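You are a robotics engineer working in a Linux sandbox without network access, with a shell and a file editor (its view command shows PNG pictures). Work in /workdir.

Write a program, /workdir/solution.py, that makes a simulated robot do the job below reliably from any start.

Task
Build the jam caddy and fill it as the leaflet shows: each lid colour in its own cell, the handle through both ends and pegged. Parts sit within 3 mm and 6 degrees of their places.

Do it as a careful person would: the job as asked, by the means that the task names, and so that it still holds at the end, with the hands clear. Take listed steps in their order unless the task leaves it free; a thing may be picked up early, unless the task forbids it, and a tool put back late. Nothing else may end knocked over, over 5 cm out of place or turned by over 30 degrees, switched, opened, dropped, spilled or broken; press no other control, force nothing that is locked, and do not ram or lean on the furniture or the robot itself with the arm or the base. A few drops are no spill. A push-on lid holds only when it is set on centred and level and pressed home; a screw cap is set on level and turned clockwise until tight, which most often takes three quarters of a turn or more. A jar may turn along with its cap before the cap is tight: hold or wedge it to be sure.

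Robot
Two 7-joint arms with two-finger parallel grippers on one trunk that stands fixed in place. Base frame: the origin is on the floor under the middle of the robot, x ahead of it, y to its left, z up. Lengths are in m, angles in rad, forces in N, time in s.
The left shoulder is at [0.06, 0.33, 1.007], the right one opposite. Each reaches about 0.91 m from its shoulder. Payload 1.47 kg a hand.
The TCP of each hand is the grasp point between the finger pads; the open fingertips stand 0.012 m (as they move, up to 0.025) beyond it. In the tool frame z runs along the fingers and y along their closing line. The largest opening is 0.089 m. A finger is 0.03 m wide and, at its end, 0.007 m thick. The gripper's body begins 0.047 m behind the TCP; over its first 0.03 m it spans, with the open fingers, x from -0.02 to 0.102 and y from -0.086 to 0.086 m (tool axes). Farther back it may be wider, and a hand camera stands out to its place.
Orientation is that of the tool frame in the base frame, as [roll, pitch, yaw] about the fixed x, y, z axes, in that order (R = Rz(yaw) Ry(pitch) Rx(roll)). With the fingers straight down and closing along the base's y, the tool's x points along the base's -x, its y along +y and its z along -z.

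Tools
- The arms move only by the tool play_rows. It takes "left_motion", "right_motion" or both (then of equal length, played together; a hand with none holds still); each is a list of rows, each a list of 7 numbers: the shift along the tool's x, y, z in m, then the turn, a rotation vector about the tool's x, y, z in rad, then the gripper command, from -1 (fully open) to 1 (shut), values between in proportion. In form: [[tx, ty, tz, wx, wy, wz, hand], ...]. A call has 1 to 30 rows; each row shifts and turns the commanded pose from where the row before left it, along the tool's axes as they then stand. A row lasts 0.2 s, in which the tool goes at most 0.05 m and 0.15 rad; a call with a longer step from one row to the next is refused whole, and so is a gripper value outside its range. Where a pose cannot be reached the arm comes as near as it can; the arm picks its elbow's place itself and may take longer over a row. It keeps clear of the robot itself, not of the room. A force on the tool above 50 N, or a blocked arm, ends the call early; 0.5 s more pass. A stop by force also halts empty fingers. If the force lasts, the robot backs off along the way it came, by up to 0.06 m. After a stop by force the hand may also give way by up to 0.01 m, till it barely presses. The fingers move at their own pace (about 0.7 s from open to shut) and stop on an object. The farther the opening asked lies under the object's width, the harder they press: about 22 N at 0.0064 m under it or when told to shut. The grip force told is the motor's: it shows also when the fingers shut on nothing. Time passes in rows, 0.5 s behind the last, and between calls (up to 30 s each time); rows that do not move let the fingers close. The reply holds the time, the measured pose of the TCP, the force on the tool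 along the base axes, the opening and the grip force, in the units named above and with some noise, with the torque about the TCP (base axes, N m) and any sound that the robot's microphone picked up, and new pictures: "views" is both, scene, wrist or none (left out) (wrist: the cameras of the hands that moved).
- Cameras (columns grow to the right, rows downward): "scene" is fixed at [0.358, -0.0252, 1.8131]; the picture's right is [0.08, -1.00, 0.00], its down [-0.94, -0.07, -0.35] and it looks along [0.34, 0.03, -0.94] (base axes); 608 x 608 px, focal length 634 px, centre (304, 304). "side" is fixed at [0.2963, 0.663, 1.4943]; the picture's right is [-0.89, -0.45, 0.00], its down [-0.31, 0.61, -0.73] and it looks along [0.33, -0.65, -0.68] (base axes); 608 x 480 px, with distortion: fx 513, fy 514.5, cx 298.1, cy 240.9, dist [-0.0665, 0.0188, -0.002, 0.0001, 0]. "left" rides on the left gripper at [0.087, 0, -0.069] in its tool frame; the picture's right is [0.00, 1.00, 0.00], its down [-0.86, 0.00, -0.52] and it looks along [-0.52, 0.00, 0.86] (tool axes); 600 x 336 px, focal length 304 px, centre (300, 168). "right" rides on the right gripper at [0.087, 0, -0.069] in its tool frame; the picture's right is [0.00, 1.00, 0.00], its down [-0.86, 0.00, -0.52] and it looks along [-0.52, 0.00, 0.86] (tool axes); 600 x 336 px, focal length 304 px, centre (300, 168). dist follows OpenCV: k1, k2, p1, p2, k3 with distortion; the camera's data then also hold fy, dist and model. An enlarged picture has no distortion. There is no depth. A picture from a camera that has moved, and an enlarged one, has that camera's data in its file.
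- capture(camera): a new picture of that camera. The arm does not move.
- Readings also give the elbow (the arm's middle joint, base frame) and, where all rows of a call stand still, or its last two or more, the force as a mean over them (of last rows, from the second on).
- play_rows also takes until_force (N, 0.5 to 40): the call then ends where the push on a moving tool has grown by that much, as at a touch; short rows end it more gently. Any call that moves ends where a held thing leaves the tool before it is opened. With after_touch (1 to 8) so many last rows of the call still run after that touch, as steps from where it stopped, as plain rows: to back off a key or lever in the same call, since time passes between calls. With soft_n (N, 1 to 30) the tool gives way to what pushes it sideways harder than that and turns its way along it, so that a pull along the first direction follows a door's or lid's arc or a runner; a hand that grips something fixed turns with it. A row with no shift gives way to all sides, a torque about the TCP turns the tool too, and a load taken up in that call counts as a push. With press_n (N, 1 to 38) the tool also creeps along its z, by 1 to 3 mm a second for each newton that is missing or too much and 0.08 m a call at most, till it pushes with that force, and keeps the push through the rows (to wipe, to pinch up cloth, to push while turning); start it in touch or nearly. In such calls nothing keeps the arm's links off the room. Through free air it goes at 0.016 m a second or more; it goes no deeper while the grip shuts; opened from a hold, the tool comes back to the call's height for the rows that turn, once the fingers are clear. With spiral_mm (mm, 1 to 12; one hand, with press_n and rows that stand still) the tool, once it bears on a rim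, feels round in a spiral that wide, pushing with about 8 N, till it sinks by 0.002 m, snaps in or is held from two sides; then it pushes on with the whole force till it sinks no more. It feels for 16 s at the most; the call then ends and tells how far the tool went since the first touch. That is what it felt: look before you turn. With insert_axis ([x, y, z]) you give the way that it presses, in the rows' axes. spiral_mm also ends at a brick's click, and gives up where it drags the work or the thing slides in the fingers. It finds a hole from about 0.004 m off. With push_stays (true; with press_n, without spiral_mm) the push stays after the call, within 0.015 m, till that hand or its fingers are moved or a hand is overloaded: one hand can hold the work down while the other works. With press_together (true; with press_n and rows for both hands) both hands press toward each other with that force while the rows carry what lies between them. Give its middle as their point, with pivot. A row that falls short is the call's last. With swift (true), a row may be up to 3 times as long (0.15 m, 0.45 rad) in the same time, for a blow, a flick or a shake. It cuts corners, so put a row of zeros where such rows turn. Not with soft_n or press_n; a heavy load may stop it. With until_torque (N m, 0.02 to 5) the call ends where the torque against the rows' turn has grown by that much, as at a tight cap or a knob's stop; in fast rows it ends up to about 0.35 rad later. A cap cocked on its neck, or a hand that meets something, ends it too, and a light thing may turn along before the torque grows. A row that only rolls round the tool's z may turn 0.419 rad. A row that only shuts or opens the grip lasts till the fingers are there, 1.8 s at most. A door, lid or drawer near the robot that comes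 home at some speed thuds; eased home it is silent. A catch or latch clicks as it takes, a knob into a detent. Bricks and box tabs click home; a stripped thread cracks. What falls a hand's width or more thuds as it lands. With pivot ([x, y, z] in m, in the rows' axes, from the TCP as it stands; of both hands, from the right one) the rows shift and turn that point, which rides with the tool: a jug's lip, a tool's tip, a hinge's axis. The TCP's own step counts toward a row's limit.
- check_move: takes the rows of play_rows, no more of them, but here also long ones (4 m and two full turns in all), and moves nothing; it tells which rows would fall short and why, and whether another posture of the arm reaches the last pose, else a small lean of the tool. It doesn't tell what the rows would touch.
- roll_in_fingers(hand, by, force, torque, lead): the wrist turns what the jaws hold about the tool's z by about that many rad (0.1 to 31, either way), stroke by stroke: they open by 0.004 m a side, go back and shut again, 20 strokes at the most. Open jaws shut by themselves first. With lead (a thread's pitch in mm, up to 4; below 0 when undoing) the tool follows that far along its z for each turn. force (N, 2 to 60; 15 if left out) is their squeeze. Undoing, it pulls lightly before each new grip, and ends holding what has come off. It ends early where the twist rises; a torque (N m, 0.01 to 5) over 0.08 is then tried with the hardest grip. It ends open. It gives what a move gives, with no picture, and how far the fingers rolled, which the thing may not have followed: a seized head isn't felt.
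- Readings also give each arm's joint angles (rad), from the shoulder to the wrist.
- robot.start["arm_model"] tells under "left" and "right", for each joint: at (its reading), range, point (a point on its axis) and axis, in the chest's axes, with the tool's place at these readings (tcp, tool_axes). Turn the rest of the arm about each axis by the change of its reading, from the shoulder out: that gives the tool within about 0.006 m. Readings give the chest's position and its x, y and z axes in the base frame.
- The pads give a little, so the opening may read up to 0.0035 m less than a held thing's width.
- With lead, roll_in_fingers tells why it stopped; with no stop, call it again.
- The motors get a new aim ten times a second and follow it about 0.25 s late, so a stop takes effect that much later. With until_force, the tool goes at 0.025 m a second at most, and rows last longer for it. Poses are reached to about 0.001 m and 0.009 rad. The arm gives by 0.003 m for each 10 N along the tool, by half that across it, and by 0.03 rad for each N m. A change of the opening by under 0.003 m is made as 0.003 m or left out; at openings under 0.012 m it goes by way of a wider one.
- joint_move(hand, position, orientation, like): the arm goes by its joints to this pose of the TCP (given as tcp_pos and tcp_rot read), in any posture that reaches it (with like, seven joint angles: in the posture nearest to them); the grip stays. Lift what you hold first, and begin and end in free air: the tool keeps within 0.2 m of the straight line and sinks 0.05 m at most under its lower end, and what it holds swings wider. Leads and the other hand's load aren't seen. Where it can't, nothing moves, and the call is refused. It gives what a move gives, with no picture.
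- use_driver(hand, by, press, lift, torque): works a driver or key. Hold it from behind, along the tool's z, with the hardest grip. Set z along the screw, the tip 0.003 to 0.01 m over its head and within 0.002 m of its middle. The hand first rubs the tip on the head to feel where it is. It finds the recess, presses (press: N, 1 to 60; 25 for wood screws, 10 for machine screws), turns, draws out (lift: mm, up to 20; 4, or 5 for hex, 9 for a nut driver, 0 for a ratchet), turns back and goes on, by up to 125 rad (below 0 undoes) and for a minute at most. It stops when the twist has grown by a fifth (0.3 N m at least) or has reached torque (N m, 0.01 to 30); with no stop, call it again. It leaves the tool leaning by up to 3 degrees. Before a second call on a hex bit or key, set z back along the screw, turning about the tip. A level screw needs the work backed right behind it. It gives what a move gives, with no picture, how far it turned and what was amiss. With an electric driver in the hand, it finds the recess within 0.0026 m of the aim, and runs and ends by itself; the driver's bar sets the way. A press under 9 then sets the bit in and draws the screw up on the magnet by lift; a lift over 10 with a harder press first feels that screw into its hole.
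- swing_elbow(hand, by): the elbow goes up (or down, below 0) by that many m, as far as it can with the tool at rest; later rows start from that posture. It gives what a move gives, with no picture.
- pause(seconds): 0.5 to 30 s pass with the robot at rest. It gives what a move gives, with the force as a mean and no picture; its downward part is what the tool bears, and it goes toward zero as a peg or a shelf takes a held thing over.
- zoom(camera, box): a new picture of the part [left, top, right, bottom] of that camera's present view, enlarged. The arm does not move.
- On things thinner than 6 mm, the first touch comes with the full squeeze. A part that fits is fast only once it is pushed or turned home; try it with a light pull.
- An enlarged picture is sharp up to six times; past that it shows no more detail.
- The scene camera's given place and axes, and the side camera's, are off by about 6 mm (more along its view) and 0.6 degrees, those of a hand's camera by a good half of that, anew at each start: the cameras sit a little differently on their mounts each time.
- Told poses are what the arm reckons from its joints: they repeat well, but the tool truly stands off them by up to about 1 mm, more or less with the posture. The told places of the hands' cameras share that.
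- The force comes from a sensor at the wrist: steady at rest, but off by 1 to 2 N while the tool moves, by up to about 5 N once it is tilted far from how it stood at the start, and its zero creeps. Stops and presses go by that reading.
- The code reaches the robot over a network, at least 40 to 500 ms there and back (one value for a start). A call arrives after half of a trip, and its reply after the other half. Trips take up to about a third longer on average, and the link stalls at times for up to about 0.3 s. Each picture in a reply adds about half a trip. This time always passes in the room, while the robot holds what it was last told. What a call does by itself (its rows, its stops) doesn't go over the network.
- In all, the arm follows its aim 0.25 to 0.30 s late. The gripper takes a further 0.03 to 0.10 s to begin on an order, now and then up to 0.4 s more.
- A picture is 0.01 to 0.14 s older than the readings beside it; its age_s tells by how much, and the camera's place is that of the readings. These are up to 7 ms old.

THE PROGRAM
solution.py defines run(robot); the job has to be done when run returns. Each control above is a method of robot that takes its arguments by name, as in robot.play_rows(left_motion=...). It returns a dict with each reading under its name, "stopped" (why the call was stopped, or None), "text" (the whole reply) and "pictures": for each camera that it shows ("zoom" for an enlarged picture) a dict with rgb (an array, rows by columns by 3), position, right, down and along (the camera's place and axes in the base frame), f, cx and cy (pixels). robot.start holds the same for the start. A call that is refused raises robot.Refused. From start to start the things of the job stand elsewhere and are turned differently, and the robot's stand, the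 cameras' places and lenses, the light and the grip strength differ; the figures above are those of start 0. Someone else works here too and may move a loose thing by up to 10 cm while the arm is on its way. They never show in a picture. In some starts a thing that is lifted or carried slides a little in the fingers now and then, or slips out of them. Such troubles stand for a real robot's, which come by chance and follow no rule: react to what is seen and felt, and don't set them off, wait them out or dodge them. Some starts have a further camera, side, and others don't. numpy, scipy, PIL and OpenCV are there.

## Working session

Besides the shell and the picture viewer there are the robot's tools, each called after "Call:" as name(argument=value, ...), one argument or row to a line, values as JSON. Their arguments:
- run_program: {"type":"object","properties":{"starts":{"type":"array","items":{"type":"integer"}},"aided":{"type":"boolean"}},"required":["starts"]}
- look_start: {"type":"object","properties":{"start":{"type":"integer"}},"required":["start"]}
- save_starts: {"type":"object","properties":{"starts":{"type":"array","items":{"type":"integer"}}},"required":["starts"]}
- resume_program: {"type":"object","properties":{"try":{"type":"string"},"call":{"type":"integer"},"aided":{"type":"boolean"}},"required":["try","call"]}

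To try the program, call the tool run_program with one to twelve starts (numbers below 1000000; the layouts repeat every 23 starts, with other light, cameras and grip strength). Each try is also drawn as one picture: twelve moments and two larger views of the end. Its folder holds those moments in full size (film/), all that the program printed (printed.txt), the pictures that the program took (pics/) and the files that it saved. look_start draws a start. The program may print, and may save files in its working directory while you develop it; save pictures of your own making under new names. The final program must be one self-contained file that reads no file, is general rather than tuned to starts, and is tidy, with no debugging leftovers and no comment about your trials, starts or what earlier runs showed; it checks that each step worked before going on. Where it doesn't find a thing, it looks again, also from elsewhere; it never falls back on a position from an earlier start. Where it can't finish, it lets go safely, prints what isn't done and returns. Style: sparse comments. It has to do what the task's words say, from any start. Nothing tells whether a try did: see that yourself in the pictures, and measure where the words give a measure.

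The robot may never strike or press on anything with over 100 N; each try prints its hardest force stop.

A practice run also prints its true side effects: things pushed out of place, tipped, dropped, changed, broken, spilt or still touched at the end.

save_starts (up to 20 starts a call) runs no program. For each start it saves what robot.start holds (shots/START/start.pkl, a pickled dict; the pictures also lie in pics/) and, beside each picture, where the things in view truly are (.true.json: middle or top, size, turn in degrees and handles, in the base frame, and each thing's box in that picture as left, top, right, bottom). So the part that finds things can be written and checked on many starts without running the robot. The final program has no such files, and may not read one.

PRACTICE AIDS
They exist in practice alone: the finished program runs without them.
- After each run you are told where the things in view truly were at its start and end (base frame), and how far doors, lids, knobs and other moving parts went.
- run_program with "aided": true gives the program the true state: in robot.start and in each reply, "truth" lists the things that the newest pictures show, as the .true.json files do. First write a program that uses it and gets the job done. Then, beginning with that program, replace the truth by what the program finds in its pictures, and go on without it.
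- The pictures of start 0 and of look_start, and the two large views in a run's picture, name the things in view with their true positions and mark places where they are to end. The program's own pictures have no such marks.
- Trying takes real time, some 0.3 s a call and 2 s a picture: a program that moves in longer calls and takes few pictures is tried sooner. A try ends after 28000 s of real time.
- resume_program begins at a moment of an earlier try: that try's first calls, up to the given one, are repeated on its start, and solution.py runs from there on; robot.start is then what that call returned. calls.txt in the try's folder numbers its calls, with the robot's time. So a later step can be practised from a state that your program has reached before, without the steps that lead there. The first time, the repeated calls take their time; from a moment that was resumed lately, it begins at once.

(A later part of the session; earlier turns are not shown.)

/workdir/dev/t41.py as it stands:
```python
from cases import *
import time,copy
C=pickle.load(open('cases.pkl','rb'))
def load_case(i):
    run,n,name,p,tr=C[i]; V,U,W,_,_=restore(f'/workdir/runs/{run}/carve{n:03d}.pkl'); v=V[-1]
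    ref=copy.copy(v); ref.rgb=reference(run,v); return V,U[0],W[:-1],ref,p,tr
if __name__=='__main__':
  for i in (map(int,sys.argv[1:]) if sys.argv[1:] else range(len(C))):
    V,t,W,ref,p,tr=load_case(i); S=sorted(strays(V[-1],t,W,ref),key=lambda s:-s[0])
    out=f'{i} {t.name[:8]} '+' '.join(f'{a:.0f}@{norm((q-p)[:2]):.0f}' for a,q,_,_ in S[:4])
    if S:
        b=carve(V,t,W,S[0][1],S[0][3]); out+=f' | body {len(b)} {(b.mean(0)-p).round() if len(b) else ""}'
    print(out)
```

```bash
cd /workdir && cat src/4_world.py
```

```text
# ---------------------------------------------------------------- what stands where

PARTS = ([("handle", "wood")] + [("jar", colour) for colour in LIDS]
         + 2 * [("slat", "paint")] + 2 * [("short divider", "pine")] + [("long divider", "pine")]
         + 2 * [("peg", "pink")])
RESTING = {"handle": 10.0, "peg": 1.0}
TABLE_EDGE, LEAFLET_FOOT = -320, 110
# How far a pose may be off, for the fits.
ON_BOARD, IN_CADDY = (6, 6, 0.5, 0, 0, 3), (1.5, 1.5, 2, 1, 1, 1)
IN_HAND, HANGING = (0.4, 3, 3, 3, 0.5, 0.3), (0.4, 3, 3, 0.25, 0.25, 0.3)
OWN_VIEW, FAR_VIEW = (0.3, 0.3, 0.3, 0.04, 0.04, 0.04), (1, 1, 1, 0.1, 0.1, 0.1)
HAND_MOUNT, SCENE_MOUNT = (3, 3, 3, 0.4, 0.4, 0.4), (6, 6, 10, 0.6, 0.6, 0.6)


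def bare(view, thing, world):
    """The pixels that show the near part of the board, with nothing known on it but the thing."""
    taken = [(o.shape, view.place(o)) for o in world if o is not thing and o.kind not in ("board", "holder")]
    known = ~(view.cover(taken, 2) | view.cover(view.hand_shapes(), 5))
    for board in (o for o in world if o.kind == "board" and o is not thing):
        where = apply(inv(board.pose), view.ground(view.grid * view.size, BOARD_Z))
        near_part = (where[..., 0] > -252) & (where[..., 0] < 62) & (np.abs(where[..., 1]) < 455)
        known &= cv2.resize(near_part.astype(np.float32), view.rgb.shape[1::-1]) > 0.5
    return known


def match(view, thing, world, guesses, reach, turns, cell):
    """The score and pose of each place near the guesses at which the thing's colour shows."""
    known, like, shape = bare(view, thing, world), view.colour(thing.colour), MARKS.get(thing.kind, thing.shape)
    turns = (0,) if thing.kind in ROUND else turns
    return [peak for guess in guesses for peak in spot(view, shape, like, known, guess, reach, turns, cell)]


def hidden(view, thing, world):
    """Whether too little of the thing would show in the picture to judge by."""
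    return len(view.tint(thing, world)) < len(MARKS.get(thing.kind, thing.shape).core) / 5


def sight(view, thing, world, reach=0):
    """Fix a loose thing's pose from one picture, if it shows within reach of where it was. Returns how well it shows."""
    before = thing.pose
    standing = tilt(before) < 0.5 and before[2, 3] < BOARD_Z + 11
    starts = [(before, COARSE[2:])]
    if reach and standing:
        turns, cell = (span(6, 2), 1.0) if reach < 50 else (span(90, 5), 2.0)
        _, seen = match(view, thing, world, [before], reach, turns, cell)[0]
        if thing.kind == "frame":
            wide, turns = span(reach + 15, 1 + reach / 60), span(reach / 4, 1 + reach / 60)
            starts.append((scan([view], thing, world, wide, wide, 0, 0, 0, turns), COARSE[2:]))
        for thing.pose in (before, seen):
            turns = 0 if thing.kind in ROUND else span(4, 1)
            starts.append((scan([view], thing, world, span(10, 1), span(18, 1.5), 0, 0, 0, turns), FINE))
        starts.append((seen, COARSE))
    elif reach:
        beside = np.array([shift(x, y) for x, y in itertools.product(span(5, 1), repeat=2)])
        starts.append((plainest([view], thing, world, beside @ before), FINE))
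    share, tint = settle([view], thing, world, starts, ON_BOARD if standing else 6 * (0.7,))
    coloured = thing.kind == "frame" or tint > (0.1 if share > 0.8 else 0.25)
    if share > (0.62 - 0.17 * tint if reach and standing else 0.45) and (coloured or share > 0.7 and not standing):
        return share
    thing.pose = before
    return 0.0


def register(views, frame, world):
    """Fit the mount of a hand's camera and the frame to that camera's pictures. Tells whether they match."""
    mount, start, results = views[0].mount, raised(frame.pose, BOARD_Z - frame.pose[2, 3]), []
    free = {frame: (6, 6, 0.2, 0, 0, 3), mount: HAND_MOUNT}
    for depth in span(14, 7):
        mount.pose, frame.pose = shift(z=depth), start
        frame.pose = scan(views[:1], frame, world, span(40, 2), span(40, 2), 0, 0, 0, span(3, 1.5))
        for count in range(len(views)):
            share, _ = fit(views[:count + 1], [frame], world, free, (10, 8) * (count > 0) + COARSE)[frame]
        results.append((share, mount.pose, frame.pose))
    _, mount.pose, frame.pose = max(results, key=lambda result: result[0])
    return fit(views, [frame], world, free | {view: OWN_VIEW for view in views})[frame][0] > 0.65


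def sunk(view, thing, world):
    """How deep the thing would reach into any other."""
    others = [o for o in world if o is not thing and o.kind != "holder" and (thing.kind, o.kind) != ("peg", "handle")]
    return -min(gap(thing.shape, thing.pose, o.shape, view.place(o)) for o in others)


def facing(views, T):
    """The picture that has this place nearest to its middle."""
    return min(views, key=lambda view: norm(view.project(T[:3, 3])[0] - view.size / 2))


def search(views, thing, world):
    """Look for a standing thing all over the board, by its colour and then its edges. Tells whether it shows."""
    tiles = [world[0].pose @ shift(x, y, RESTING.get(thing.kind, 0)) for x in (-190, -50) for y in range(-420, 421, 140)]
    owners = [facing(views, T) for T in tiles]
    results, tried = [], []
    for turns in ((0,), span(90, 10)):
        found = [(score, pose, view) for view in views for score, pose in
                 match(view, thing, world, [T for T, owner in zip(tiles, owners) if owner is view], 80, turns, 2.0)]
        found.sort(key=lambda peak: -peak[0])
        for score, pose, view in found[:14]:
            if score >= found[0][0] / 2 and all(apart(thing.shape, pose, other) > 8 for other in tried):
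                tried.append(pose)
                thing.pose = pose
                share = sight(view, thing, world, 15) * (sunk(view, thing, world) < 5)
                if share > 0.8:
                    return True
                results.append((share * (1 + 0.4 * tinted([view], thing, world)), share, thing.pose))
        _, share, thing.pose = max(results, key=lambda result: result[0])
        if share > (0.5 if thing.kind in (*ROUND, "frame") else 0.66):
            return True
    return False


def changed(view, before):
    """How much each pixel differs from an earlier picture of the same view, by more than a shadow would."""
    now, then = (np.log(cv2.GaussianBlur(v.rgb.astype(np.float32), (0, 0), 1.5) + 12) for v in (view, before))
    d = now - then - np.median(now - then, axis=(0, 1))
    return np.max([np.ptp(d, axis=2) / 0.22, d.mean(2) / 0.3, d.mean(2) / -1.2], axis=0).clip(0, 1)


def strays(view, thing, world, before=None):
    """Patches of the thing's colour that nothing known explains: area, place, picture and pixels of each."""
    odd = bare(view, thing, world).astype(np.float32)
    if before:
        new = changed(view, before) * ~view.cover(view.hand_shapes(), 8)
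        for other in (o for o in world if o.parent):
            new *= 1 - view.cover([(other.shape, view.place(other))], 3) * (view.colour(other.colour) > 0.2)
        if thing.colour == "pine":
            new *= 1 - view.cover([(o.shape, o.pose) for o in world if o.kind == "frame"], 8) * view.colour("brown")
        odd = np.maximum(odd, new)
    found, least = [], 0.06 * np.sort(np.ptp(MARKS.get(thing.kind, thing.shape).corners, axis=0))[1:].prod()
    for centre, _, pixels in blobs(cv2.GaussianBlur(view.colour(thing.colour) * odd, (0, 0), 1.5), 12):
        point = view.ground(centre, BOARD_Z + 20)
        area = len(pixels) * (view.project(point)[1] / view.f) ** 2
        if area > least and TABLE_EDGE < apply(inv(world[0].pose), point)[0] < LEAFLET_FOOT:
            found.append((area, point, view, pixels))
    return found


def placings(views, thing, pixels):
    """Poses of the thing's coloured part, unrolled, that lie behind these pixels of the last picture."""
    centre, heights = pixels.mean(0), BOARD_Z + np.arange(-6, 150, 3 if thing.kind in ROUND else 6)
    if thing.kind in ROUND:
        poses, line = [shift(*views[-1].ground(centre, z)) for z in heights], span(3, 3)
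    else:
        way = np.linalg.svd(pixels - centre, full_matrices=False)[2][0]
        ends = centre + np.outer(np.percentile((pixels - centre) @ way, (1, 99)), way)
        poses, length = [], np.ptp(thing.shape.corners[:, 1])
        for levels in itertools.product(heights, heights):
            a, b = map(views[-1].ground, ends, levels)
            x, y, z = unit(b - a)
            if norm(b - a) < length + 20:
                poses += [shift(*(a + b) / 2) @ turn(z=np.degrees(np.arctan2(-x, y))) @ turn(x=np.degrees(np.arcsin(z)))
                          @ shift(y=s * (length - norm(b - a)) / 2) for s in (-1, 0, 1)]
        line = span(length / 2 - 5, 8)
    if not poses:
        return np.zeros((0, 4, 4))
    poses, votes, seen = np.array(poses), 0, 1
    for view in views:
        uv = view.project(apply(poses, np.outer(line, (0, 1, 0))))[0]
        known = view.inside(uv) * (1 - sample(view.cover(view.hand_shapes(), 4).astype(np.float32), uv))
        votes, seen = votes + (known * sample(view.colour(thing.colour), uv)).sum(1), seen + known.sum(1)
    return poses[votes / seen > max(0.3, 0.8 * (votes / seen).max())]


def neck(views, pose):
    """How plainly the pale neck of a lying jar shows between lid and jam."""
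    crest = 23 * unit(pose[2, :3] * (1, 1, 0)) + np.outer((37, 51, 42, 44, 46), UP)
    lines = np.array([apply(pose @ turn(z=a), crest) for a in span(40, 20)])
    pale = np.vstack([sample(view.tones.min(2), view.project(lines)[0]) for view in views])
    return np.median(pale[:, 2:].max(1) - pale[:, :2].max(1))


def recognise(views, thing, world, pixels):
    """Fit the thing, in any attitude, to a patch of its colour in the last picture. Tells whether it matches."""
    shape, mark, results = thing.shape, MARKS.get(thing.kind, thing.shape), []

    def judge(pose):
        thing.pose = raised(pose, max(0.0, BOARD_Z - apply(pose, shape.corners)[:, 2].min()))
        thing.pose = scan(views, thing, world, span(10, 2), span(15, 2.5), span(12, 2), 0, 0, 0)
        share, weight = fit(views, [thing], world, {thing: (10, 10, 10, 15, 15, 15)}, COARSE)[thing]
        tint = tinted(views, thing, world)
        explained = views[-1].cover([(shape, thing.pose)], 4)[pixels[:, 1], pixels[:, 0]].mean()
        depth = sunk(views[0], thing, world)
        worth = (share - 0.35) * weight * (0.5 + tint) * (0.5 + explained) * np.clip(1.5 - depth / 4, 0.1, 1)
        plain = share > 0.5 and tint > (0.1 if share > 0.7 else 0.4)
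        results.append((worth, plain and explained > 0.5 and depth < 3, thing.pose))

    poses = placings(views, thing, pixels)
    if not len(poses):
        return False
    if thing.kind in ROUND:
        attitudes = [np.eye(4), turn(x=180)] + [turn(z=a) @ turn(x=b) for a in range(0, 360, 30) for b in (45, 90)]
    else:
        attitudes = [turn(y=a) for a in range(0, 180, 15)]
    for T in attitudes:
        rolled = poses @ T @ shift(*-mark.middle)
        thing.pose = rolled[len(rolled) // 2]
        judge(plainest(views, thing, world, rolled))
    flip = about(shape.middle, turn(y=180))
    twins = {"peg": about(mark.middle, turn(x=180)), "handle": about(shape.middle, turn(y=90))}
    for _, _, pose in sorted(results, key=lambda result: -result[0])[:3]:
        judge(pose @ twins.get(thing.kind, flip))
    _, matches, pose = max(results, key=lambda result: result[0])
    if thing.kind == "jar" and 45 < tilt(pose) < 135:
        pose = max(pose, pose @ flip, key=lambda T: neck(views, T))
    elif thing.kind in ("jar", "slat", "handle"):
        pose = min(pose, pose @ flip, key=tilt)
    elif thing.kind == "peg" and 70 < tilt(pose) < 100 and apply(pose, mark.middle)[2] < BOARD_Z + 12:
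        axis = unit(np.cross(UP, pose[:3, 2]))  # It rests on the side of its head, which is the heavier end.
        pose = about(apply(pose, mark.middle), turn(*axis * (90 - tilt(pose)))) @ pose
    clear = apply(pose, shape.corners)[:, 2].min() - BOARD_Z
    thing.pose = raised(pose, -clear if -4 < clear < 5.5 else 0)
    return matches
```

```bash
cd /workdir && cat dev/t74.py dev/t42.py && cat dev/tools.py && ls runs/036_start39 | tr '\n' ' '
```

```text
from tools import *
import sol; sol.QUIET[0]=9
f=f'/workdir/runs/{sys.argv[1]}/carve{int(sys.argv[2]):03d}.pkl'
job,V,U,W=job_from(f); px=pickle.load(open(f,'rb'))['pixels']; t=U[0]; W.remove(t)
print(sol._recognise(V,t,W,px),p4(t.pose))
print('share',sol._fit(V,[t],W,{},(0.6,))[t],'tint',tinted(V,t,W),'expl',V[-1].cover([(t.shape,t.pose)],4)[px[:,1],px[:,0]].mean(),'depth',sunk(V[0],t,W),[(o.kind,round(gap(t.shape,t.pose,o.shape,V[0].place(o)),1)) for o in W if gap(t.shape,t.pose,o.shape,V[0].place(o))<5])
ims=[overlay(v,[t],W) for v in V]; v=V[-1]; im=ims[-1]; im[px[:,1],px[:,0]]=(255,0,0)
mosaic(ims,3)
from t41 import *
import sol; sol.QUIET[0]=9; recognise=sol._recognise
from multiprocessing import Pool
def one(i):
    V,t,W,ref,p,tr=load_case(i); S=min(strays(V[-1],t,W,ref),key=lambda s:norm(s[1]-p)); t0=time.time()
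    t.pose=t.pose@shift(0,0,300)
    import inspect
    ok=recognise(V,t,W,S[3])
    sh,n=fit(V,[t],W,{},FINE[-1:])[t]; tint=np.concatenate([v.tint(t,W) for v in V]).mean()
    pickle.dump(t.pose,open(f'/tmp/pose{i}.pkl','wb'))
    return f'{i} {t.name[:8]} {ok} sh{sh:.2f} ti{tint:.2f} err{(apply(t.pose,t.shape.middle)-p).round()} h{wrap(heading(t.pose)-tr[0]-90,180):.0f} t{tilt(t.pose):.0f}/{tr[1]} gap{min(gap(t.shape,t.pose,o.shape,V[0].place(o)) for o in W):.0f} {time.time()-t0:.0f}s'
with Pool(2) as P:
    for r in P.imap(one,list(map(int,sys.argv[1:])) or range(len(C))): print(r,flush=True)
import sys,pickle; sys.path.insert(0,'/workdir/dev')
from sol import *
np.set_printoptions(precision=2,suppress=True,linewidth=170)
def hands_of(st):
    out={}
    for h in ('left','right'):
        T=shift(*np.array(st[h+'_tcp_pos'])*1000); T[:3,:3]=Rotation.from_euler('xyz',st[h+'_tcp_rot']).as_matrix()
        out[h]=(T,st[h+'_width']*1000)
    return out
def load(f,mounts):
    p=pickle.load(open(f,'rb')); return View(p['cam'],p,mounts[p['cam']],hands_of(p['state']))
def overlay(v,used,world,hand=False):
    im=v.rgb.copy()
    if hand:
        for s,T in v.hand_shapes():
            for o in v.outlines(s,T): cv2.polylines(im,[o.astype(np.int32)],True,(0,255,255),1)
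    for t in used:
        k,X,uv,n,sc,w=v.edges(t,world)
        if len(k)==0: continue
        off,c=v.nearest_edge(uv,n,np.maximum(.7*sc,1.5))
        for a,o,cc,s in zip(uv,off,c,sc):
            cv2.circle(im,(int(a[0]*16),int(a[1]*16)),10,(0,255,0) if abs(o/s)<max(.4,.6/s) and cc>.05 else (255,0,255),-1,cv2.LINE_AA,4)
    return im
def mosaic(ims,cols,out='/tmp/v.png'):
    h=max(i.shape[0] for i in ims); w=max(i.shape[1] for i in ims)
    ims=[cv2.copyMakeBorder(i,0,h-i.shape[0],0,w-i.shape[1],0) for i in ims]
    while len(ims)%cols: ims.append(ims[0]*0)
    cv2.imwrite(out,np.vstack([np.hstack(ims[i:i+cols]) for i in range(0,len(ims),cols)])[...,::-1])
def restore(f):
    d=pickle.load(open(f,'rb')); mounts={}; views=[]
    for s in d['views']:
        m=mounts.setdefault(s['camera'],Mount()); m.pose=s['mount']; T=s['told']
        p=dict(rgb=cv2.imdecode(s['rgb'],1),position=T[:3,3]/1000,right=T[:3,0],down=T[:3,1],along=T[:3,2],f=s['f'],cx=s['centre'][0]+.5,cy=s['centre'][1]+.5)
        v=View(s['camera'],p,m,s['hands'],LENS(s['cream'])); v.nudge=s['nudge']; views.append(v)
    W=[Thing(k,p,c,HOLDERS[h[0]] if h else None,par) for k,p,c,par,h in d['world']]
    for t in W:
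        if isinstance(t.parent,int): t.parent=W[t.parent]
    used=[W[i] for i in d.get('used',[])]
    free={(W[k] if a=='thing' else views[k] if a=='view' else mounts[k]):s for (a,k),s in d.get('free',[])}
    return views,used,W,free,d.get('reaches')
class FakeRobot:
    def __init__(s,n): s.start=pickle.load(open(f'/workdir/shots/{n}/start.pkl','rb'))
def job_from(f,start=0):
    V,U,W,free,re=restore(f); job=Job(FakeRobot(start)); job.world=W
    job.frame=[t for t in W if t.kind=='frame'][0]; job.board=W[0]
    for h,(T,o) in V[0].hands.items(): H=job.rig.hands[h]; H.pose=H.aim=T; H.opening=o
    return job,V,U,W
calls.txt carve046.pkl carve065.pkl carve084.pkl carve103.pkl carve122.pkl end.pkl film film.png fit001.pkl fit002.pkl fit003.pkl fit004.pkl fit005.pkl fit006.pkl fit007.pkl log.txt pics printed.txt register006.pkl register007.pkl register011.pkl register015.pkl search_frame.pkl search_handle.pkl sight008.pkl sight009.pkl sight010.pkl sight023.pkl sight024.pkl sight034.pkl sight035.pkl solution.py texts.txt 
```

```bash
cd /workdir && sed -n 1,470p src/5_job.py
```

```text
# ---------------------------------------------------------------- grasps

# Width between the pads, then the choices: fingertip height, offset along the thing, lean of the hand.
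GRASPS = {
    "slat": (6.8, (15,), (0,), (25, 20, 15, 30)),
    "long divider": (11.8, (15,), (0, -8), (20, 15, 25)),
    "short divider": (5.8, (15,), (31, 27, 35), (20, 15, 25)),
    "jar": (45.0, (43, 46, 48), (0,), (10, 0, 20)),
    "handle": (16.0, (-2, 2), (95,), (10, 0, 20)),
    "peg": (14.0, (24, 26), (0, 6, 11), (20, 10, 15)),
}
TOP, FLANK, BOTTOM = 0, 1, 2


def grasp(width, height, offset, lean):
    """The tool's pose in the axes of a thing that it pinches across x."""
    height += 15.5 * np.sin(np.radians(abs(lean)))
    return shift(0, offset, height) @ tool(90, lean) @ shift(z=-tip_reach(width))


def grasps(kind, side):
    """The width and the tool's pose, in the thing's axes, of each grasp from that side of it."""
    if side == TOP:
        width, *choices = GRASPS[kind]
        return [(width, grasp(width, *choice)) for choice in itertools.product(*choices)]
    if kind in ROUND:
        width, height, depth = (46.0, 19, 10) if kind == "jar" else (6.0, 1, 3)
        return [(width, shift(z=height) @ tool(90, s * 90 + lean) @ shift(z=depth - tip_reach(width)))
                for lean in (0, 12, -12) for s in BOTH if side == FLANK]
    thick, length, high = np.ptp(SHAPES[kind].corners, axis=0)
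    width, depth = (high, thick) if side == FLANK else (thick, high)
    return [(width, shift(z=high / 2) @ turn(y=s * 90 * side) @ grasp(width, max(1 - depth / 2, -8), offset, lean))
            for offset in (length / 2 - 17, 17 - length / 2, 0) for lean in (0, 10) for s in BOTH]


def spins(kind):
    """The turns that leave a thing looking the same."""
    return [turn(z=a) for a in range(0, 360, 15 if kind in ROUND else 180)]


def cheapest(options):
    return min(options, key=lambda option: option[0], default=(np.inf,))


def cramped(room):
    return (max(0, 5 - room) / 1.6) ** 2


# ---------------------------------------------------------------- the job

# Heights over its goal: where a thing is aimed from, and where it meets a rim.
RIMS = {"slat": (42, 38), "long divider": (42, 38), "short divider": (38, 34), "jar": (44, 36), "peg": (34, 21)}
# How far short of its goal a thing is first let go.
SHORT = {"handle": (0, -18, 0), "peg": (0, 0, 10)}
NUDGES = ((1, 0), (-1, 0), (0, 1), (0, -1), (1, 1), (-1, -1), (-1, 1), (1, -1), (2, 0), (-2, 0), (0, 2), (0, -2))
# The six ranges over which a thing may have slid: in the fingers, and in the caddy.
SLIDES = {kind: (0, span(21, 1.5), span(14, 2), 0 if kind == "jar" else span(14, 2), 0, 0) for kind in GRASPS}
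PLAY = {"handle": (0, span(14, 1), 0, 0, 0, 0), "peg": (span(8, 2), span(8, 2), np.arange(0, 15, 1.5), 0, 0, 0)}
# The two directions in which the nudges go.
LEVEL, UPRIGHT, AHEAD = np.array([((-1, 0, 0), (0, 1, 0)), ((1, 0, 0), (0, 0, 1)), ((-1, 0, 0), (-0.5, 0, 0))])
TRAVEL_Z = BOARD_Z + PEAK + 25
WORKPLACE = (-180, 0, 0)
USELESS, IN_PLACE = 9.0, 4.0


class Job:
    def __init__(self, robot):
        self.rig = Rig(robot)
        self.hands = self.left, self.right = tuple(self.rig.hands.values())
        self.world, self.racks, self.parts, self.done = [], {}, [], []
        self.board = self.frame = None
        self.earlier = 3 * [None]

    def other(self, hand):
        return self.right if hand is self.left else self.left

    def nearest_hand(self, point):
        return self.left if point[1] > self.frame.pose[1, 3] else self.right

    def place(self, thing):
        if thing.parent is None:
            return thing.pose
        if isinstance(thing.parent, str):
            return self.rig.hands[thing.parent].pose @ thing.pose
        return self.place(thing.parent) @ thing.pose

    def attach(self, thing, parent):
        pose = self.place(thing)
        thing.pose, thing.parent = inv(self.place(parent)) @ pose if parent else pose, parent

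    def lose(self, thing):
        self.attach(thing, None)
        self.world.remove(thing)

    def misfit(self, thing):
        """How far a thing is from its goal, and the spin that brings its axes round to the goal's."""
        off = inv(self.place(thing.base) @ thing.goal) @ self.place(thing)
        spin = turn(z=-(heading(off) if thing.kind in ROUND else 180 * round(heading(off) / 180)))
        return apart(thing.shape, off @ spin, np.eye(4)), spin

    # ------------------------------------------------------------ planning

    def clearance(self, shape, T, thing=None):
        """The room round a shape at T. The board's height is well known, so it may come closer."""
        return min(gap(shape, T, SURROUNDINGS, self.board.pose),
                   *(gap(shape, T, o.shape, self.place(o)) + 3 * (o is self.board) for o in self.world if o is not thing))

    def strain(self, hand, T, opening, thing=None):
        """How awkward a pose of the hand is, by reach, wrist, slant, nearness to the wall and clearance."""
        spare, outward = hand.spare_reach(T), -apply(inv(self.board.pose) @ T, (0, 0, -WRIST_BACK))[1]
        cost = sum(max(0, excess) ** 2 for excess in (
            (45 - spare) / 14, (14 - spare) / 2, (abs(hand.wrist_turn(T)) - 95) / 24,
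            (abs(heading(T) % 360 - 180) - 140) / 8, (30 - hand.wrist_bend(T)) / 5, (134 - tilt(T)) / 3.5,
            (outward - 400) / 18))
        if cost < USELESS + 6:
            cost += cramped(self.clearance(hand_at(opening), T, thing))
        return cost

    def way_down(self, T, opening, thing):
        """What the freer way down to T adds to its strain, and whether that way is the slanting one."""
        def room(distance, slant=False):
            return self.clearance(hand_at(opening), withdrawn(T, distance, slant), thing)

        return min((max(0, cramped(min(room(d, slant) for d in range(15, 140, 15))) - cramped(room(0))) + slant / 2, slant)
                   for slant in (False, True))

    def easiest(self, picks, play, limit, thing=None):
        """The cheapest (cost, hand, width, tool) under the limit, with strain and way down counted in, and its slant."""
        best = (limit,)
        for cost, hand, width, T in sorted(picks, key=lambda pick: pick[0]):
            if cost < best[0]:
                cost += self.strain(hand, T, width + play, thing)
            if cost < best[0]:
                detour, slant = self.way_down(T, width + play, thing)
                best = cheapest([best, (cost + detour, hand, width, T, slant)])
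        return best

    def post(self, hand, thing):
        """Where the hand's camera sees the other hand set the thing in."""
        if thing.kind == "peg":
            end = apply(self.frame.pose, (0, thing.goal[1, 3], PEAK))
            return camera_at(end + (-30, 240 * hand.sign, 150), end - 20 * UP, -85 * hand.sign)
        aside = hand.sign * (70 if thing.kind == "short divider" else np.clip(1.4 * thing.goal[1, 3] * hand.sign, 0, 140))
        middle = self.frame.pose[:3, 3]
        return camera_at(middle + (-140, 210 * hand.sign + aside, 275), middle + (0, aside / 2, 60), -70 * hand.sign)

    def ending(self, hand, thing, width, H):
        """The strain of setting the thing in with this grasp, its goal spun to suit, and the tool there."""
        options, post = [], self.post(self.other(hand), thing)
        for goal in (thing.goal @ spin for spin in spins(thing.kind)):
            T = self.place(thing.base) @ shift(*SHORT.get(thing.kind, (0, 0, 0))) @ goal @ H
            cost = self.strain(hand, T, width + 8, thing)
            if thing.kind == "handle" and (hand is self.left or (goal @ H)[1, 3] > -80):
                cost = np.inf
            if thing.kind == "peg":  # It can tip between the pads, so it is best watched along their closing line.
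                cost += (3 - 3 * abs(T[1, 1])) ** 2
            if cost < USELESS:
                room = min(gap(hand_at(OPEN), raised(T, z), hand_at(OPEN), post) for z in (50, 110))
                cost += (max(0, 25 - room) / 8) ** 2
            options.append((cost, goal, T))
        return cheapest(options)

    def choose(self, thing):
        """Hand, width, tool, slant and thing in tool for the easiest pick, if possible one that suits the goal too."""
        hands = sorted(self.hands, key=lambda hand: -hand.sign * (thing.pose[1, 3] - self.frame.pose[1, 3]))
        rolls = (0,) if thing.kind in ROUND else (0, 5, -5)
        for (side, direct), hand in itertools.product(((TOP, 1), (TOP, 0), (FLANK, 0), (BOTTOM, 0)), hands):
            options = []
            for rank, (width, H) in enumerate(grasps(thing.kind, side)):
                end, _, liked = self.ending(hand, thing, width, H) if direct else (0, None, tool(180))
                if end < USELESS:
                    tools = [(roll, thing.pose @ spin @ shift(z=6) @ turn(y=roll) @ shift(z=-6) @ H)
                             for spin in spins(thing.kind) for roll in rolls]
                    picks = [(abs(roll) / 4 + 1 - T[:3, 2] @ liked[:3, 2]
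                              + abs(heading(T) % 360 - heading(liked) % 360) / 300, hand, width, T) for roll, T in tools]
                    cost, *pick = self.easiest(picks, 16, USELESS - 1, thing)
                    if pick:
                        options.append((max(cost, end) + 0.3 * min(cost, end) + 0.05 * rank, *pick, inv(H)))
                    if cheapest(options)[0] < 0.6:
                        break
            cost, *best = cheapest(options)
            if cost < USELESS + 2:
                return best
        return None

    def choose_anyhow(self, thing):
        """The same for any pinch from above, however askew or far off the thing lies."""
        x, y, _ = thing.pose[:3, 2 if thing.kind in ROUND else 1]
        axes = shift(*apply(thing.pose, thing.shape.middle)) @ turn(z=np.degrees(np.arctan2(-x, y)))
        options, skin = [], apply(inv(axes) @ thing.pose, thing.shape.skin)
        pitch, angle = (3, 15) if thing.kind == "peg" else (8, 90)
        places = [(spin, offset) for spin in range(0, 360, angle)
                  for offset in span(apply(turn(z=-spin), skin)[:, 1].max() + 4, pitch)]
        for (spin, offset), roll, lean in itertools.product(places, (0, 15, -15), span(40, 20)):
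            centre = turn(z=spin) @ shift(y=offset)
            near = apply(inv(centre), skin)
            near = near[np.abs(near[:, 1]) < 15]
            for height in np.arange(near[:, 2].min() + 1, near[:, 2].mean(), 5) if len(near) else ():
                tip = centre @ shift(z=height + 15.5 * np.sin(np.radians(abs(lean))) + abs(roll) / 3)
                tip = tip @ turn(y=roll) @ tool(90, lean)
                P = apply(inv(tip), skin)
                within = P[(np.abs(P[:, 0]) < 13) & (P[:, 2] < -2.5), 1]
                touched = P[(np.abs(P[:, 0]) < 18) & (P[:, 2] < 2), 1]
                if len(within) and np.ptp(touched) - 2 < np.ptp(within) < 65:
                    width, middle = np.ptp(within), (within.min() + within.max()) / 2
                    cost = (abs(offset) / 30 + (height - near[:, 2].min()) / 5 + (lean / 30) ** 2 + abs(roll) / 8
                            + min(spin % 180, -spin % 180) / 45 + 2 * (np.ptp(touched) - width) ** 2)
                    options += [(cost + abs(aside) / 8, width, axes @ tip @ shift(0, middle + aside, -tip_reach(width)))
                                for aside in span(4, 4)]
        picks = [(cost + 3 * (hand is not self.nearest_hand(thing.home)), hand, width, T)
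                 for cost, width, T in options for hand in self.hands]
        _, *pick = self.easiest(picks, 12, USELESS + 6)
        if not pick:
            raise Trouble(f"there is no way to take the {thing.name}")
        return *pick, inv(pick[2]) @ thing.pose

    def meeting(self, giver, thing):
        """Where the held thing is to be for the other hand to take it, and that hand's width and grasp."""
        taker, S, options = self.other(giver), inv(thing.pose), []
        middle = shift(self.frame.pose[0, 3], self.frame.pose[1, 3], TRAVEL_Z + 70)
        for side in (TOP, FLANK):
            for rank, (width, plain) in enumerate(grasps(thing.kind, side)):
                end = min(self.ending(taker, thing, width, plain)[0], 20) if side == TOP else 40
                end += rank * (thing.kind == "peg")
                for H in (spin @ plain for spin in spins(thing.kind)):
                    up = -S[:3, 2] - H[:3, 2]
                    room = min(gap(hand_at(giver.opening + 12), S @ shift(z=-a), hand_at(width + 16), H @ shift(z=-b))
                               for a, b in ((0, 0), (0, 35), (35, 0))) if norm(up) > 1.1 else 0
                    if room > 3:
                        ahead = unit(np.cross(H[:3, 2] - S[:3, 2] + (S - H)[:3, 3] / 300, up)) * giver.sign
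                        axes = np.eye(4)
                        axes[:3, :3] = ahead, np.cross(unit(up), ahead), unit(up)
                        for angle in span(45, 15):
                            M = middle @ turn(z=angle) @ axes @ shift(*-(S + H)[:3, 3] / 2)
                            cost = max(self.strain(h, M @ G, width, thing) for h, G in ((giver, S), (taker, H)))
                            if cost < USELESS:
                                options.append((cost + end + (angle / 25) ** 2 + 20 / room, M, width, H))
        return cheapest(options)[1:]

    # ------------------------------------------------------------ moving

    def on_own_side(self, hand, T):
        return hand.sign * (T[1, 3] - self.frame.pose[1, 3]) > 100

    def above(self, hand, T):
        body = [hand_at(0).corners, hand_at(OPEN).corners]
        if hand.load:
            body.append(apply(hand.load.pose, hand.load.shape.corners))
        return hand.within_reach(raised(T, max(0.0, TRAVEL_Z - apply(T, np.vstack(body))[:, 2].min())))

    def roomy(self, hand, T):
        """Whether the hand can come down to T without feeling its way."""
        return tilt(T) > 148 and self.clearance(hand_at(hand.opening), T, hand.load) > 10

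    def travel(self, hand, T):
        """Go to T over the top of everything."""
        hand.tuck()
        if apart(hand_at(0), hand.pose, T) < 25:
            hand.move(T)
        else:
            start, stride = self.above(hand, hand.aim), 30 if hand.load else 45
            across = [self.above(hand, S) for S in steps_between(start, self.above(hand, T), 0.9 * stride)]
            if self.roomy(hand, T) or across[-1][2, 3] < T[2, 3] + 5:
                hand.move(start, *across, T, stride=stride)
            elif hand.move(start, *across, stride=stride):
                hand.move(T, guard=8)
            hand.tuck()
        if norm((hand.pose - T)[:3, 3]) > 15:
            raise Trouble(f"the {hand.side} hand does not get where it is sent")
        hand.aim = shift(*(hand.pose - hand.aim)[:3, 3]) @ hand.aim

    def park(self, hand):
        """Take the hand out of the way, and what it holds to a place over the board."""
        T = shift(400, 150 * hand.sign, 850) @ tool(180 - 90 * hand.sign)
        if hand.load:
            place = apply(self.board.pose, (-170, 230 * hand.sign, 0)) - hand.aim[:3, 3]
            self.travel(hand, self.above(hand, shift(*place) @ hand.aim))
        elif apart(hand_at(0), hand.pose, T) > 20:
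            if hand.pose[0, 3] > 500 and abs(hand.joints[6]) < 2.3:
                self.travel(hand, self.above(hand, T))
            elif hand.pose[0, 3] > 500:
                hand.move(raised(hand.aim, max(0.0, 980 - hand.aim[2, 3])), guard=10)
                hand.repose(raised(T, 130))
            if not hand.repose(T):
                self.travel(hand, T)

    def watch(self, hand, thing):
        T = self.post(hand, thing)
        if apart(hand_at(0), hand.pose, T) > 20:
            self.travel(hand, T)

    # ------------------------------------------------------------ seeing

    def thirds(self):
        """Overlapping pictures of the table, with both hands out of them."""
        for hand in self.hands:
            self.park(hand)
        return [self.rig.look("scene", apply(self.board.pose, box(-280, 80, y - 260, y + 260, 0, 40)))
                for y in span(260, 260)]

    def circle(self, hand, point, sides=4):
        """Pictures of a point from several sides."""
        views = []
        for yaw, lean, distance in ((90, 42, 270), (100, 0, 230), (180, 20, 200), (255, 10, 230))[:sides]:
            T = tool(yaw * hand.sign, lean)
            T = shift(*(point - apply(T @ HAND_CAMERA, (0, 0, distance)))) @ T
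            T = self.above(hand, T)
            while gap(hand_at(OPEN), T, SURROUNDINGS, self.board.pose) < 25:
                T = shift(*(10 * unit(np.array([550, 0]) - T[:2, 3]))) @ T
            if hand.wrist_bend(T) > 12:
                self.travel(hand, T)
                views.append(self.rig.look(hand.side))
        return views

    def survey(self):
        """Find the board and the frame with the scene camera."""
        for hand in self.hands[::-1]:
            self.park(hand)
        self.rig.mounts["scene"].pose = np.eye(4)
        self.board = Thing("board", shift(790, 0, BOARD_Z), "cream")
        _, self.board.pose = match(self.rig.look("scene"), self.board, [], [self.board.pose], 150, span(8, 1), 3.0)[0]
        self.frame = Thing("frame", self.board.pose, "wood")
        self.world = [self.board, self.frame]
        search(self.thirds(), self.frame, self.world)

    def find_parts(self):
        things, views = [Thing(kind, self.frame.pose, colour) for kind, colour in PARTS], self.thirds()
        for thing in things:
            if search(views, thing, self.world):
                self.world.append(thing)
        for thing in things:
            if thing not in self.world:
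                self.locate(thing)
        self.racks = {t: Thing("holder", t.pose, shape=HOLDERS[t.kind]) for t in things if t.kind in HOLDERS}
        self.world += self.racks.values()
        self.earlier = views
        return sorted(things, key=lambda thing: thing.pose[0, 3])

    def read_leaflet(self):
        leaflet = apply(self.board.pose, box(50, 250, -250, 200, 0, 150))
        plan = read_plan(self.rig.look("scene", leaflet), self.board.pose)
        for y in (-100, 0):
            if not plan:
                eye, target = apply(self.board.pose, [(-110, y, 300), (110, y, 60)])
                self.travel(self.right, self.right.within_reach(camera_at(eye, target, 290)))
                plan = read_plan(self.rig.look("right"), self.board.pose)
        if not plan:
            raise Trouble("the leaflet cannot be read")
        return plan

    def calibrate(self, hand, sides):
        """Find how the hand's camera sits, from views of the frame."""
        views = self.circle(hand, self.frame.pose[:3, 3] + 60 * UP, sides)
        self.park(hand)
        if not (views and register(views, self.frame, self.world)):
            raise Trouble("the frame does not match its pictures")

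    def calibrate_scene(self):
        """Find how the scene camera sits, and correct what it showed of the board."""
        frame, mount = self.frame, self.rig.mounts["scene"]
        view = self.rig.look("scene", apply(frame.pose, 1.3 * frame.shape.corners))
        error = shift(*(frame.pose - scan([view], frame, self.world, span(45, 1.5), span(45, 1.5), 0, 0, 0, 0))[:3, 3])
        mount.pose, self.board.pose = inv(view.told) @ error @ view.pose, error @ self.board.pose
        if fit([view], [frame], self.world, {mount: SCENE_MOUNT}, COARSE)[frame][0] < 0.6:
            raise Trouble("the frame does not match its picture")

    def check_frame(self):
        """Find the frame again, and bring it back if it has been moved and its ends are free."""
        frame = self.frame
        view = self.rig.look("scene", apply(frame.pose, box(-180, 180, -210, 210, 0, PEAK)))
        for reach, angle in ((12, 4), (110, 30)):
            start = scan([view], frame, self.world, span(reach, 2), span(reach, 2), 0, 0, 0, span(angle, 1.5))
            if settle([view], frame, self.world, [(frame.pose, FINE), (start, COARSE)], ON_BOARD)[0] > 0.55:
                if all(thing.kind != "handle" for thing in self.done):
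                    self.draw_frame_near(20)
                return
        raise Trouble("the frame is not to be seen")

    def glance(self, hand, thing, *reaches):
        """Whether the hand's picture agrees with a loose thing being within one of these reaches of its place."""
        view = self.rig.look(hand.side)
        return hidden(view, thing, self.world) or any(sight(view, thing, self.world, reach) for reach in reaches)

    def behold(self, hand, thing):
        """Find a loose thing from over it, also if it has been moved."""
        if not self.glance(hand, thing, 30, 130):
            if thing is not self.frame:
                self.lose(thing)
            raise Trouble(f"the {thing.name} is not to be seen")

    def views_round(self, point, sides=4):
        hand = self.nearest_hand(point)
        self.park(self.other(hand))
        views = self.circle(hand, point, sides)
        self.park(hand)
        return views

    def fell_home(self, thing):
        """Whether a thing that was lost just over its goal has dropped into it."""
        goal = self.place(thing.base) @ thing.goal
        if norm((goal - thing.pose)[:3, 3]) > 60:
            return False
        views = self.views_round(apply(goal, thing.shape.middle))
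        share, tint = settle(views, thing, self.world, [(goal, FINE)], IN_CADDY)
        return share > 0.7 and tint > 0.4

    def lookouts(self, last):
        """Pictures to search, each with an earlier one if there is any: the scene camera's, then the hands'."""
        yield zip(self.thirds(), self.earlier)
        points = apply(self.board.pose, [(-110, y, 0) for y in (-330, -140, 140, 330)])
        for point in sorted(points, key=lambda point: norm(point - last)):
            yield [(view, None) for view in self.views_round(point, 2)]

    def locate(self, thing):
        """Search for a thing that has fallen or was not seen, however it lies."""
        last, tried = thing.pose, []
        if thing.base and self.fell_home(thing):
            return self.world.append(thing)
        for pictures in self.lookouts(last[:3, 3]):
            found = [stray for view, before in pictures for stray in strays(view, thing, self.world, before)]
            for _, point, view, pixels in sorted(found, key=lambda stray: -stray[0])[:4]:
                if all(norm(point - other) > 30 for other in tried):
                    tried.append(point)
                    if recognise(self.views_round(point) + [view], thing, self.world, pixels):
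                        return self.world.append(thing)
        thing.pose = last
        raise Trouble(f"the {thing.name} is not to be found")

    def recover(self, thing):
        """Find a lost thing, and any loose part that it has struck away."""
        views = self.thirds()
        for part in [part for part in self.parts if part in self.world and part.parent is None]:
            view = facing(views, part.pose)
            if not (hidden(view, part, self.world) or sight(view, part, self.world)):
                self.world.remove(part)
        self.locate(thing)
        for part in self.parts:
            if part not in self.world:
                with suppress(Trouble):
                    self.locate(part)

    def inspect(self, hand, thing):
        """Measure the frame and a thing held over it or set in it, with three cameras."""
        points = np.vstack([apply(self.place(t), t.shape.corners) for t in (thing, self.frame)])
        views = [self.rig.look(hand.side, None if hand.load else points),
                 self.rig.look(self.other(hand).side, points), self.rig.look("scene", points)]
        free = {self.frame: (2, 2, 0.3, 0, 0, 1.5)}
        if thing.base is not self.frame:
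            free[thing.base] = (0.5, 1, 0.5, 0.3, 1, 0.3) if thing.kind == "peg" else (0.5, 0.5, 0.1, 0, 0.5, 0.3)
        free[thing] = IN_CADDY if thing is not hand.load else HANGING if thing.kind == "jar" else IN_HAND
        nudges = dict(zip(views, (OWN_VIEW, FAR_VIEW, FAR_VIEW)))
        for t, spread in free.items():
            starts = [(scan(views, t, self.world, *PLAY[t.kind]), FINE)] if t.kind in PLAY else [(t.pose, COARSE)]
            if t is hand.load:
                starts = [(t.pose, COARSE), (scan(views, t, self.world, *SLIDES[t.kind]), FINE)]
            settle(views, t, self.world, [(t.pose, FINE), *starts], spread)
            if t is self.frame:
                fit(views, [t], self.world, {t: spread} | nudges)
        tally = fit(views, list(free), self.world, free | nudges)
        if tally[self.frame][0] < 0.5:
            raise Trouble("the frame is not where it was")
        if tally[thing][0] < 0.45:
            raise Trouble(f"the {thing.name} is not where it should be")

    # ------------------------------------------------------------ taking

    def approach(self, hand, thing, width, T, play, slant=False, loosely=False):
        """Look at a loose thing from above and from near by, and pinch it. T is the tool for where it was last seen."""
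        planned = thing.pose
        posts = [hand.within_reach(withdrawn(T, distance, slant)) for distance in range(75, 176, 20)]
```

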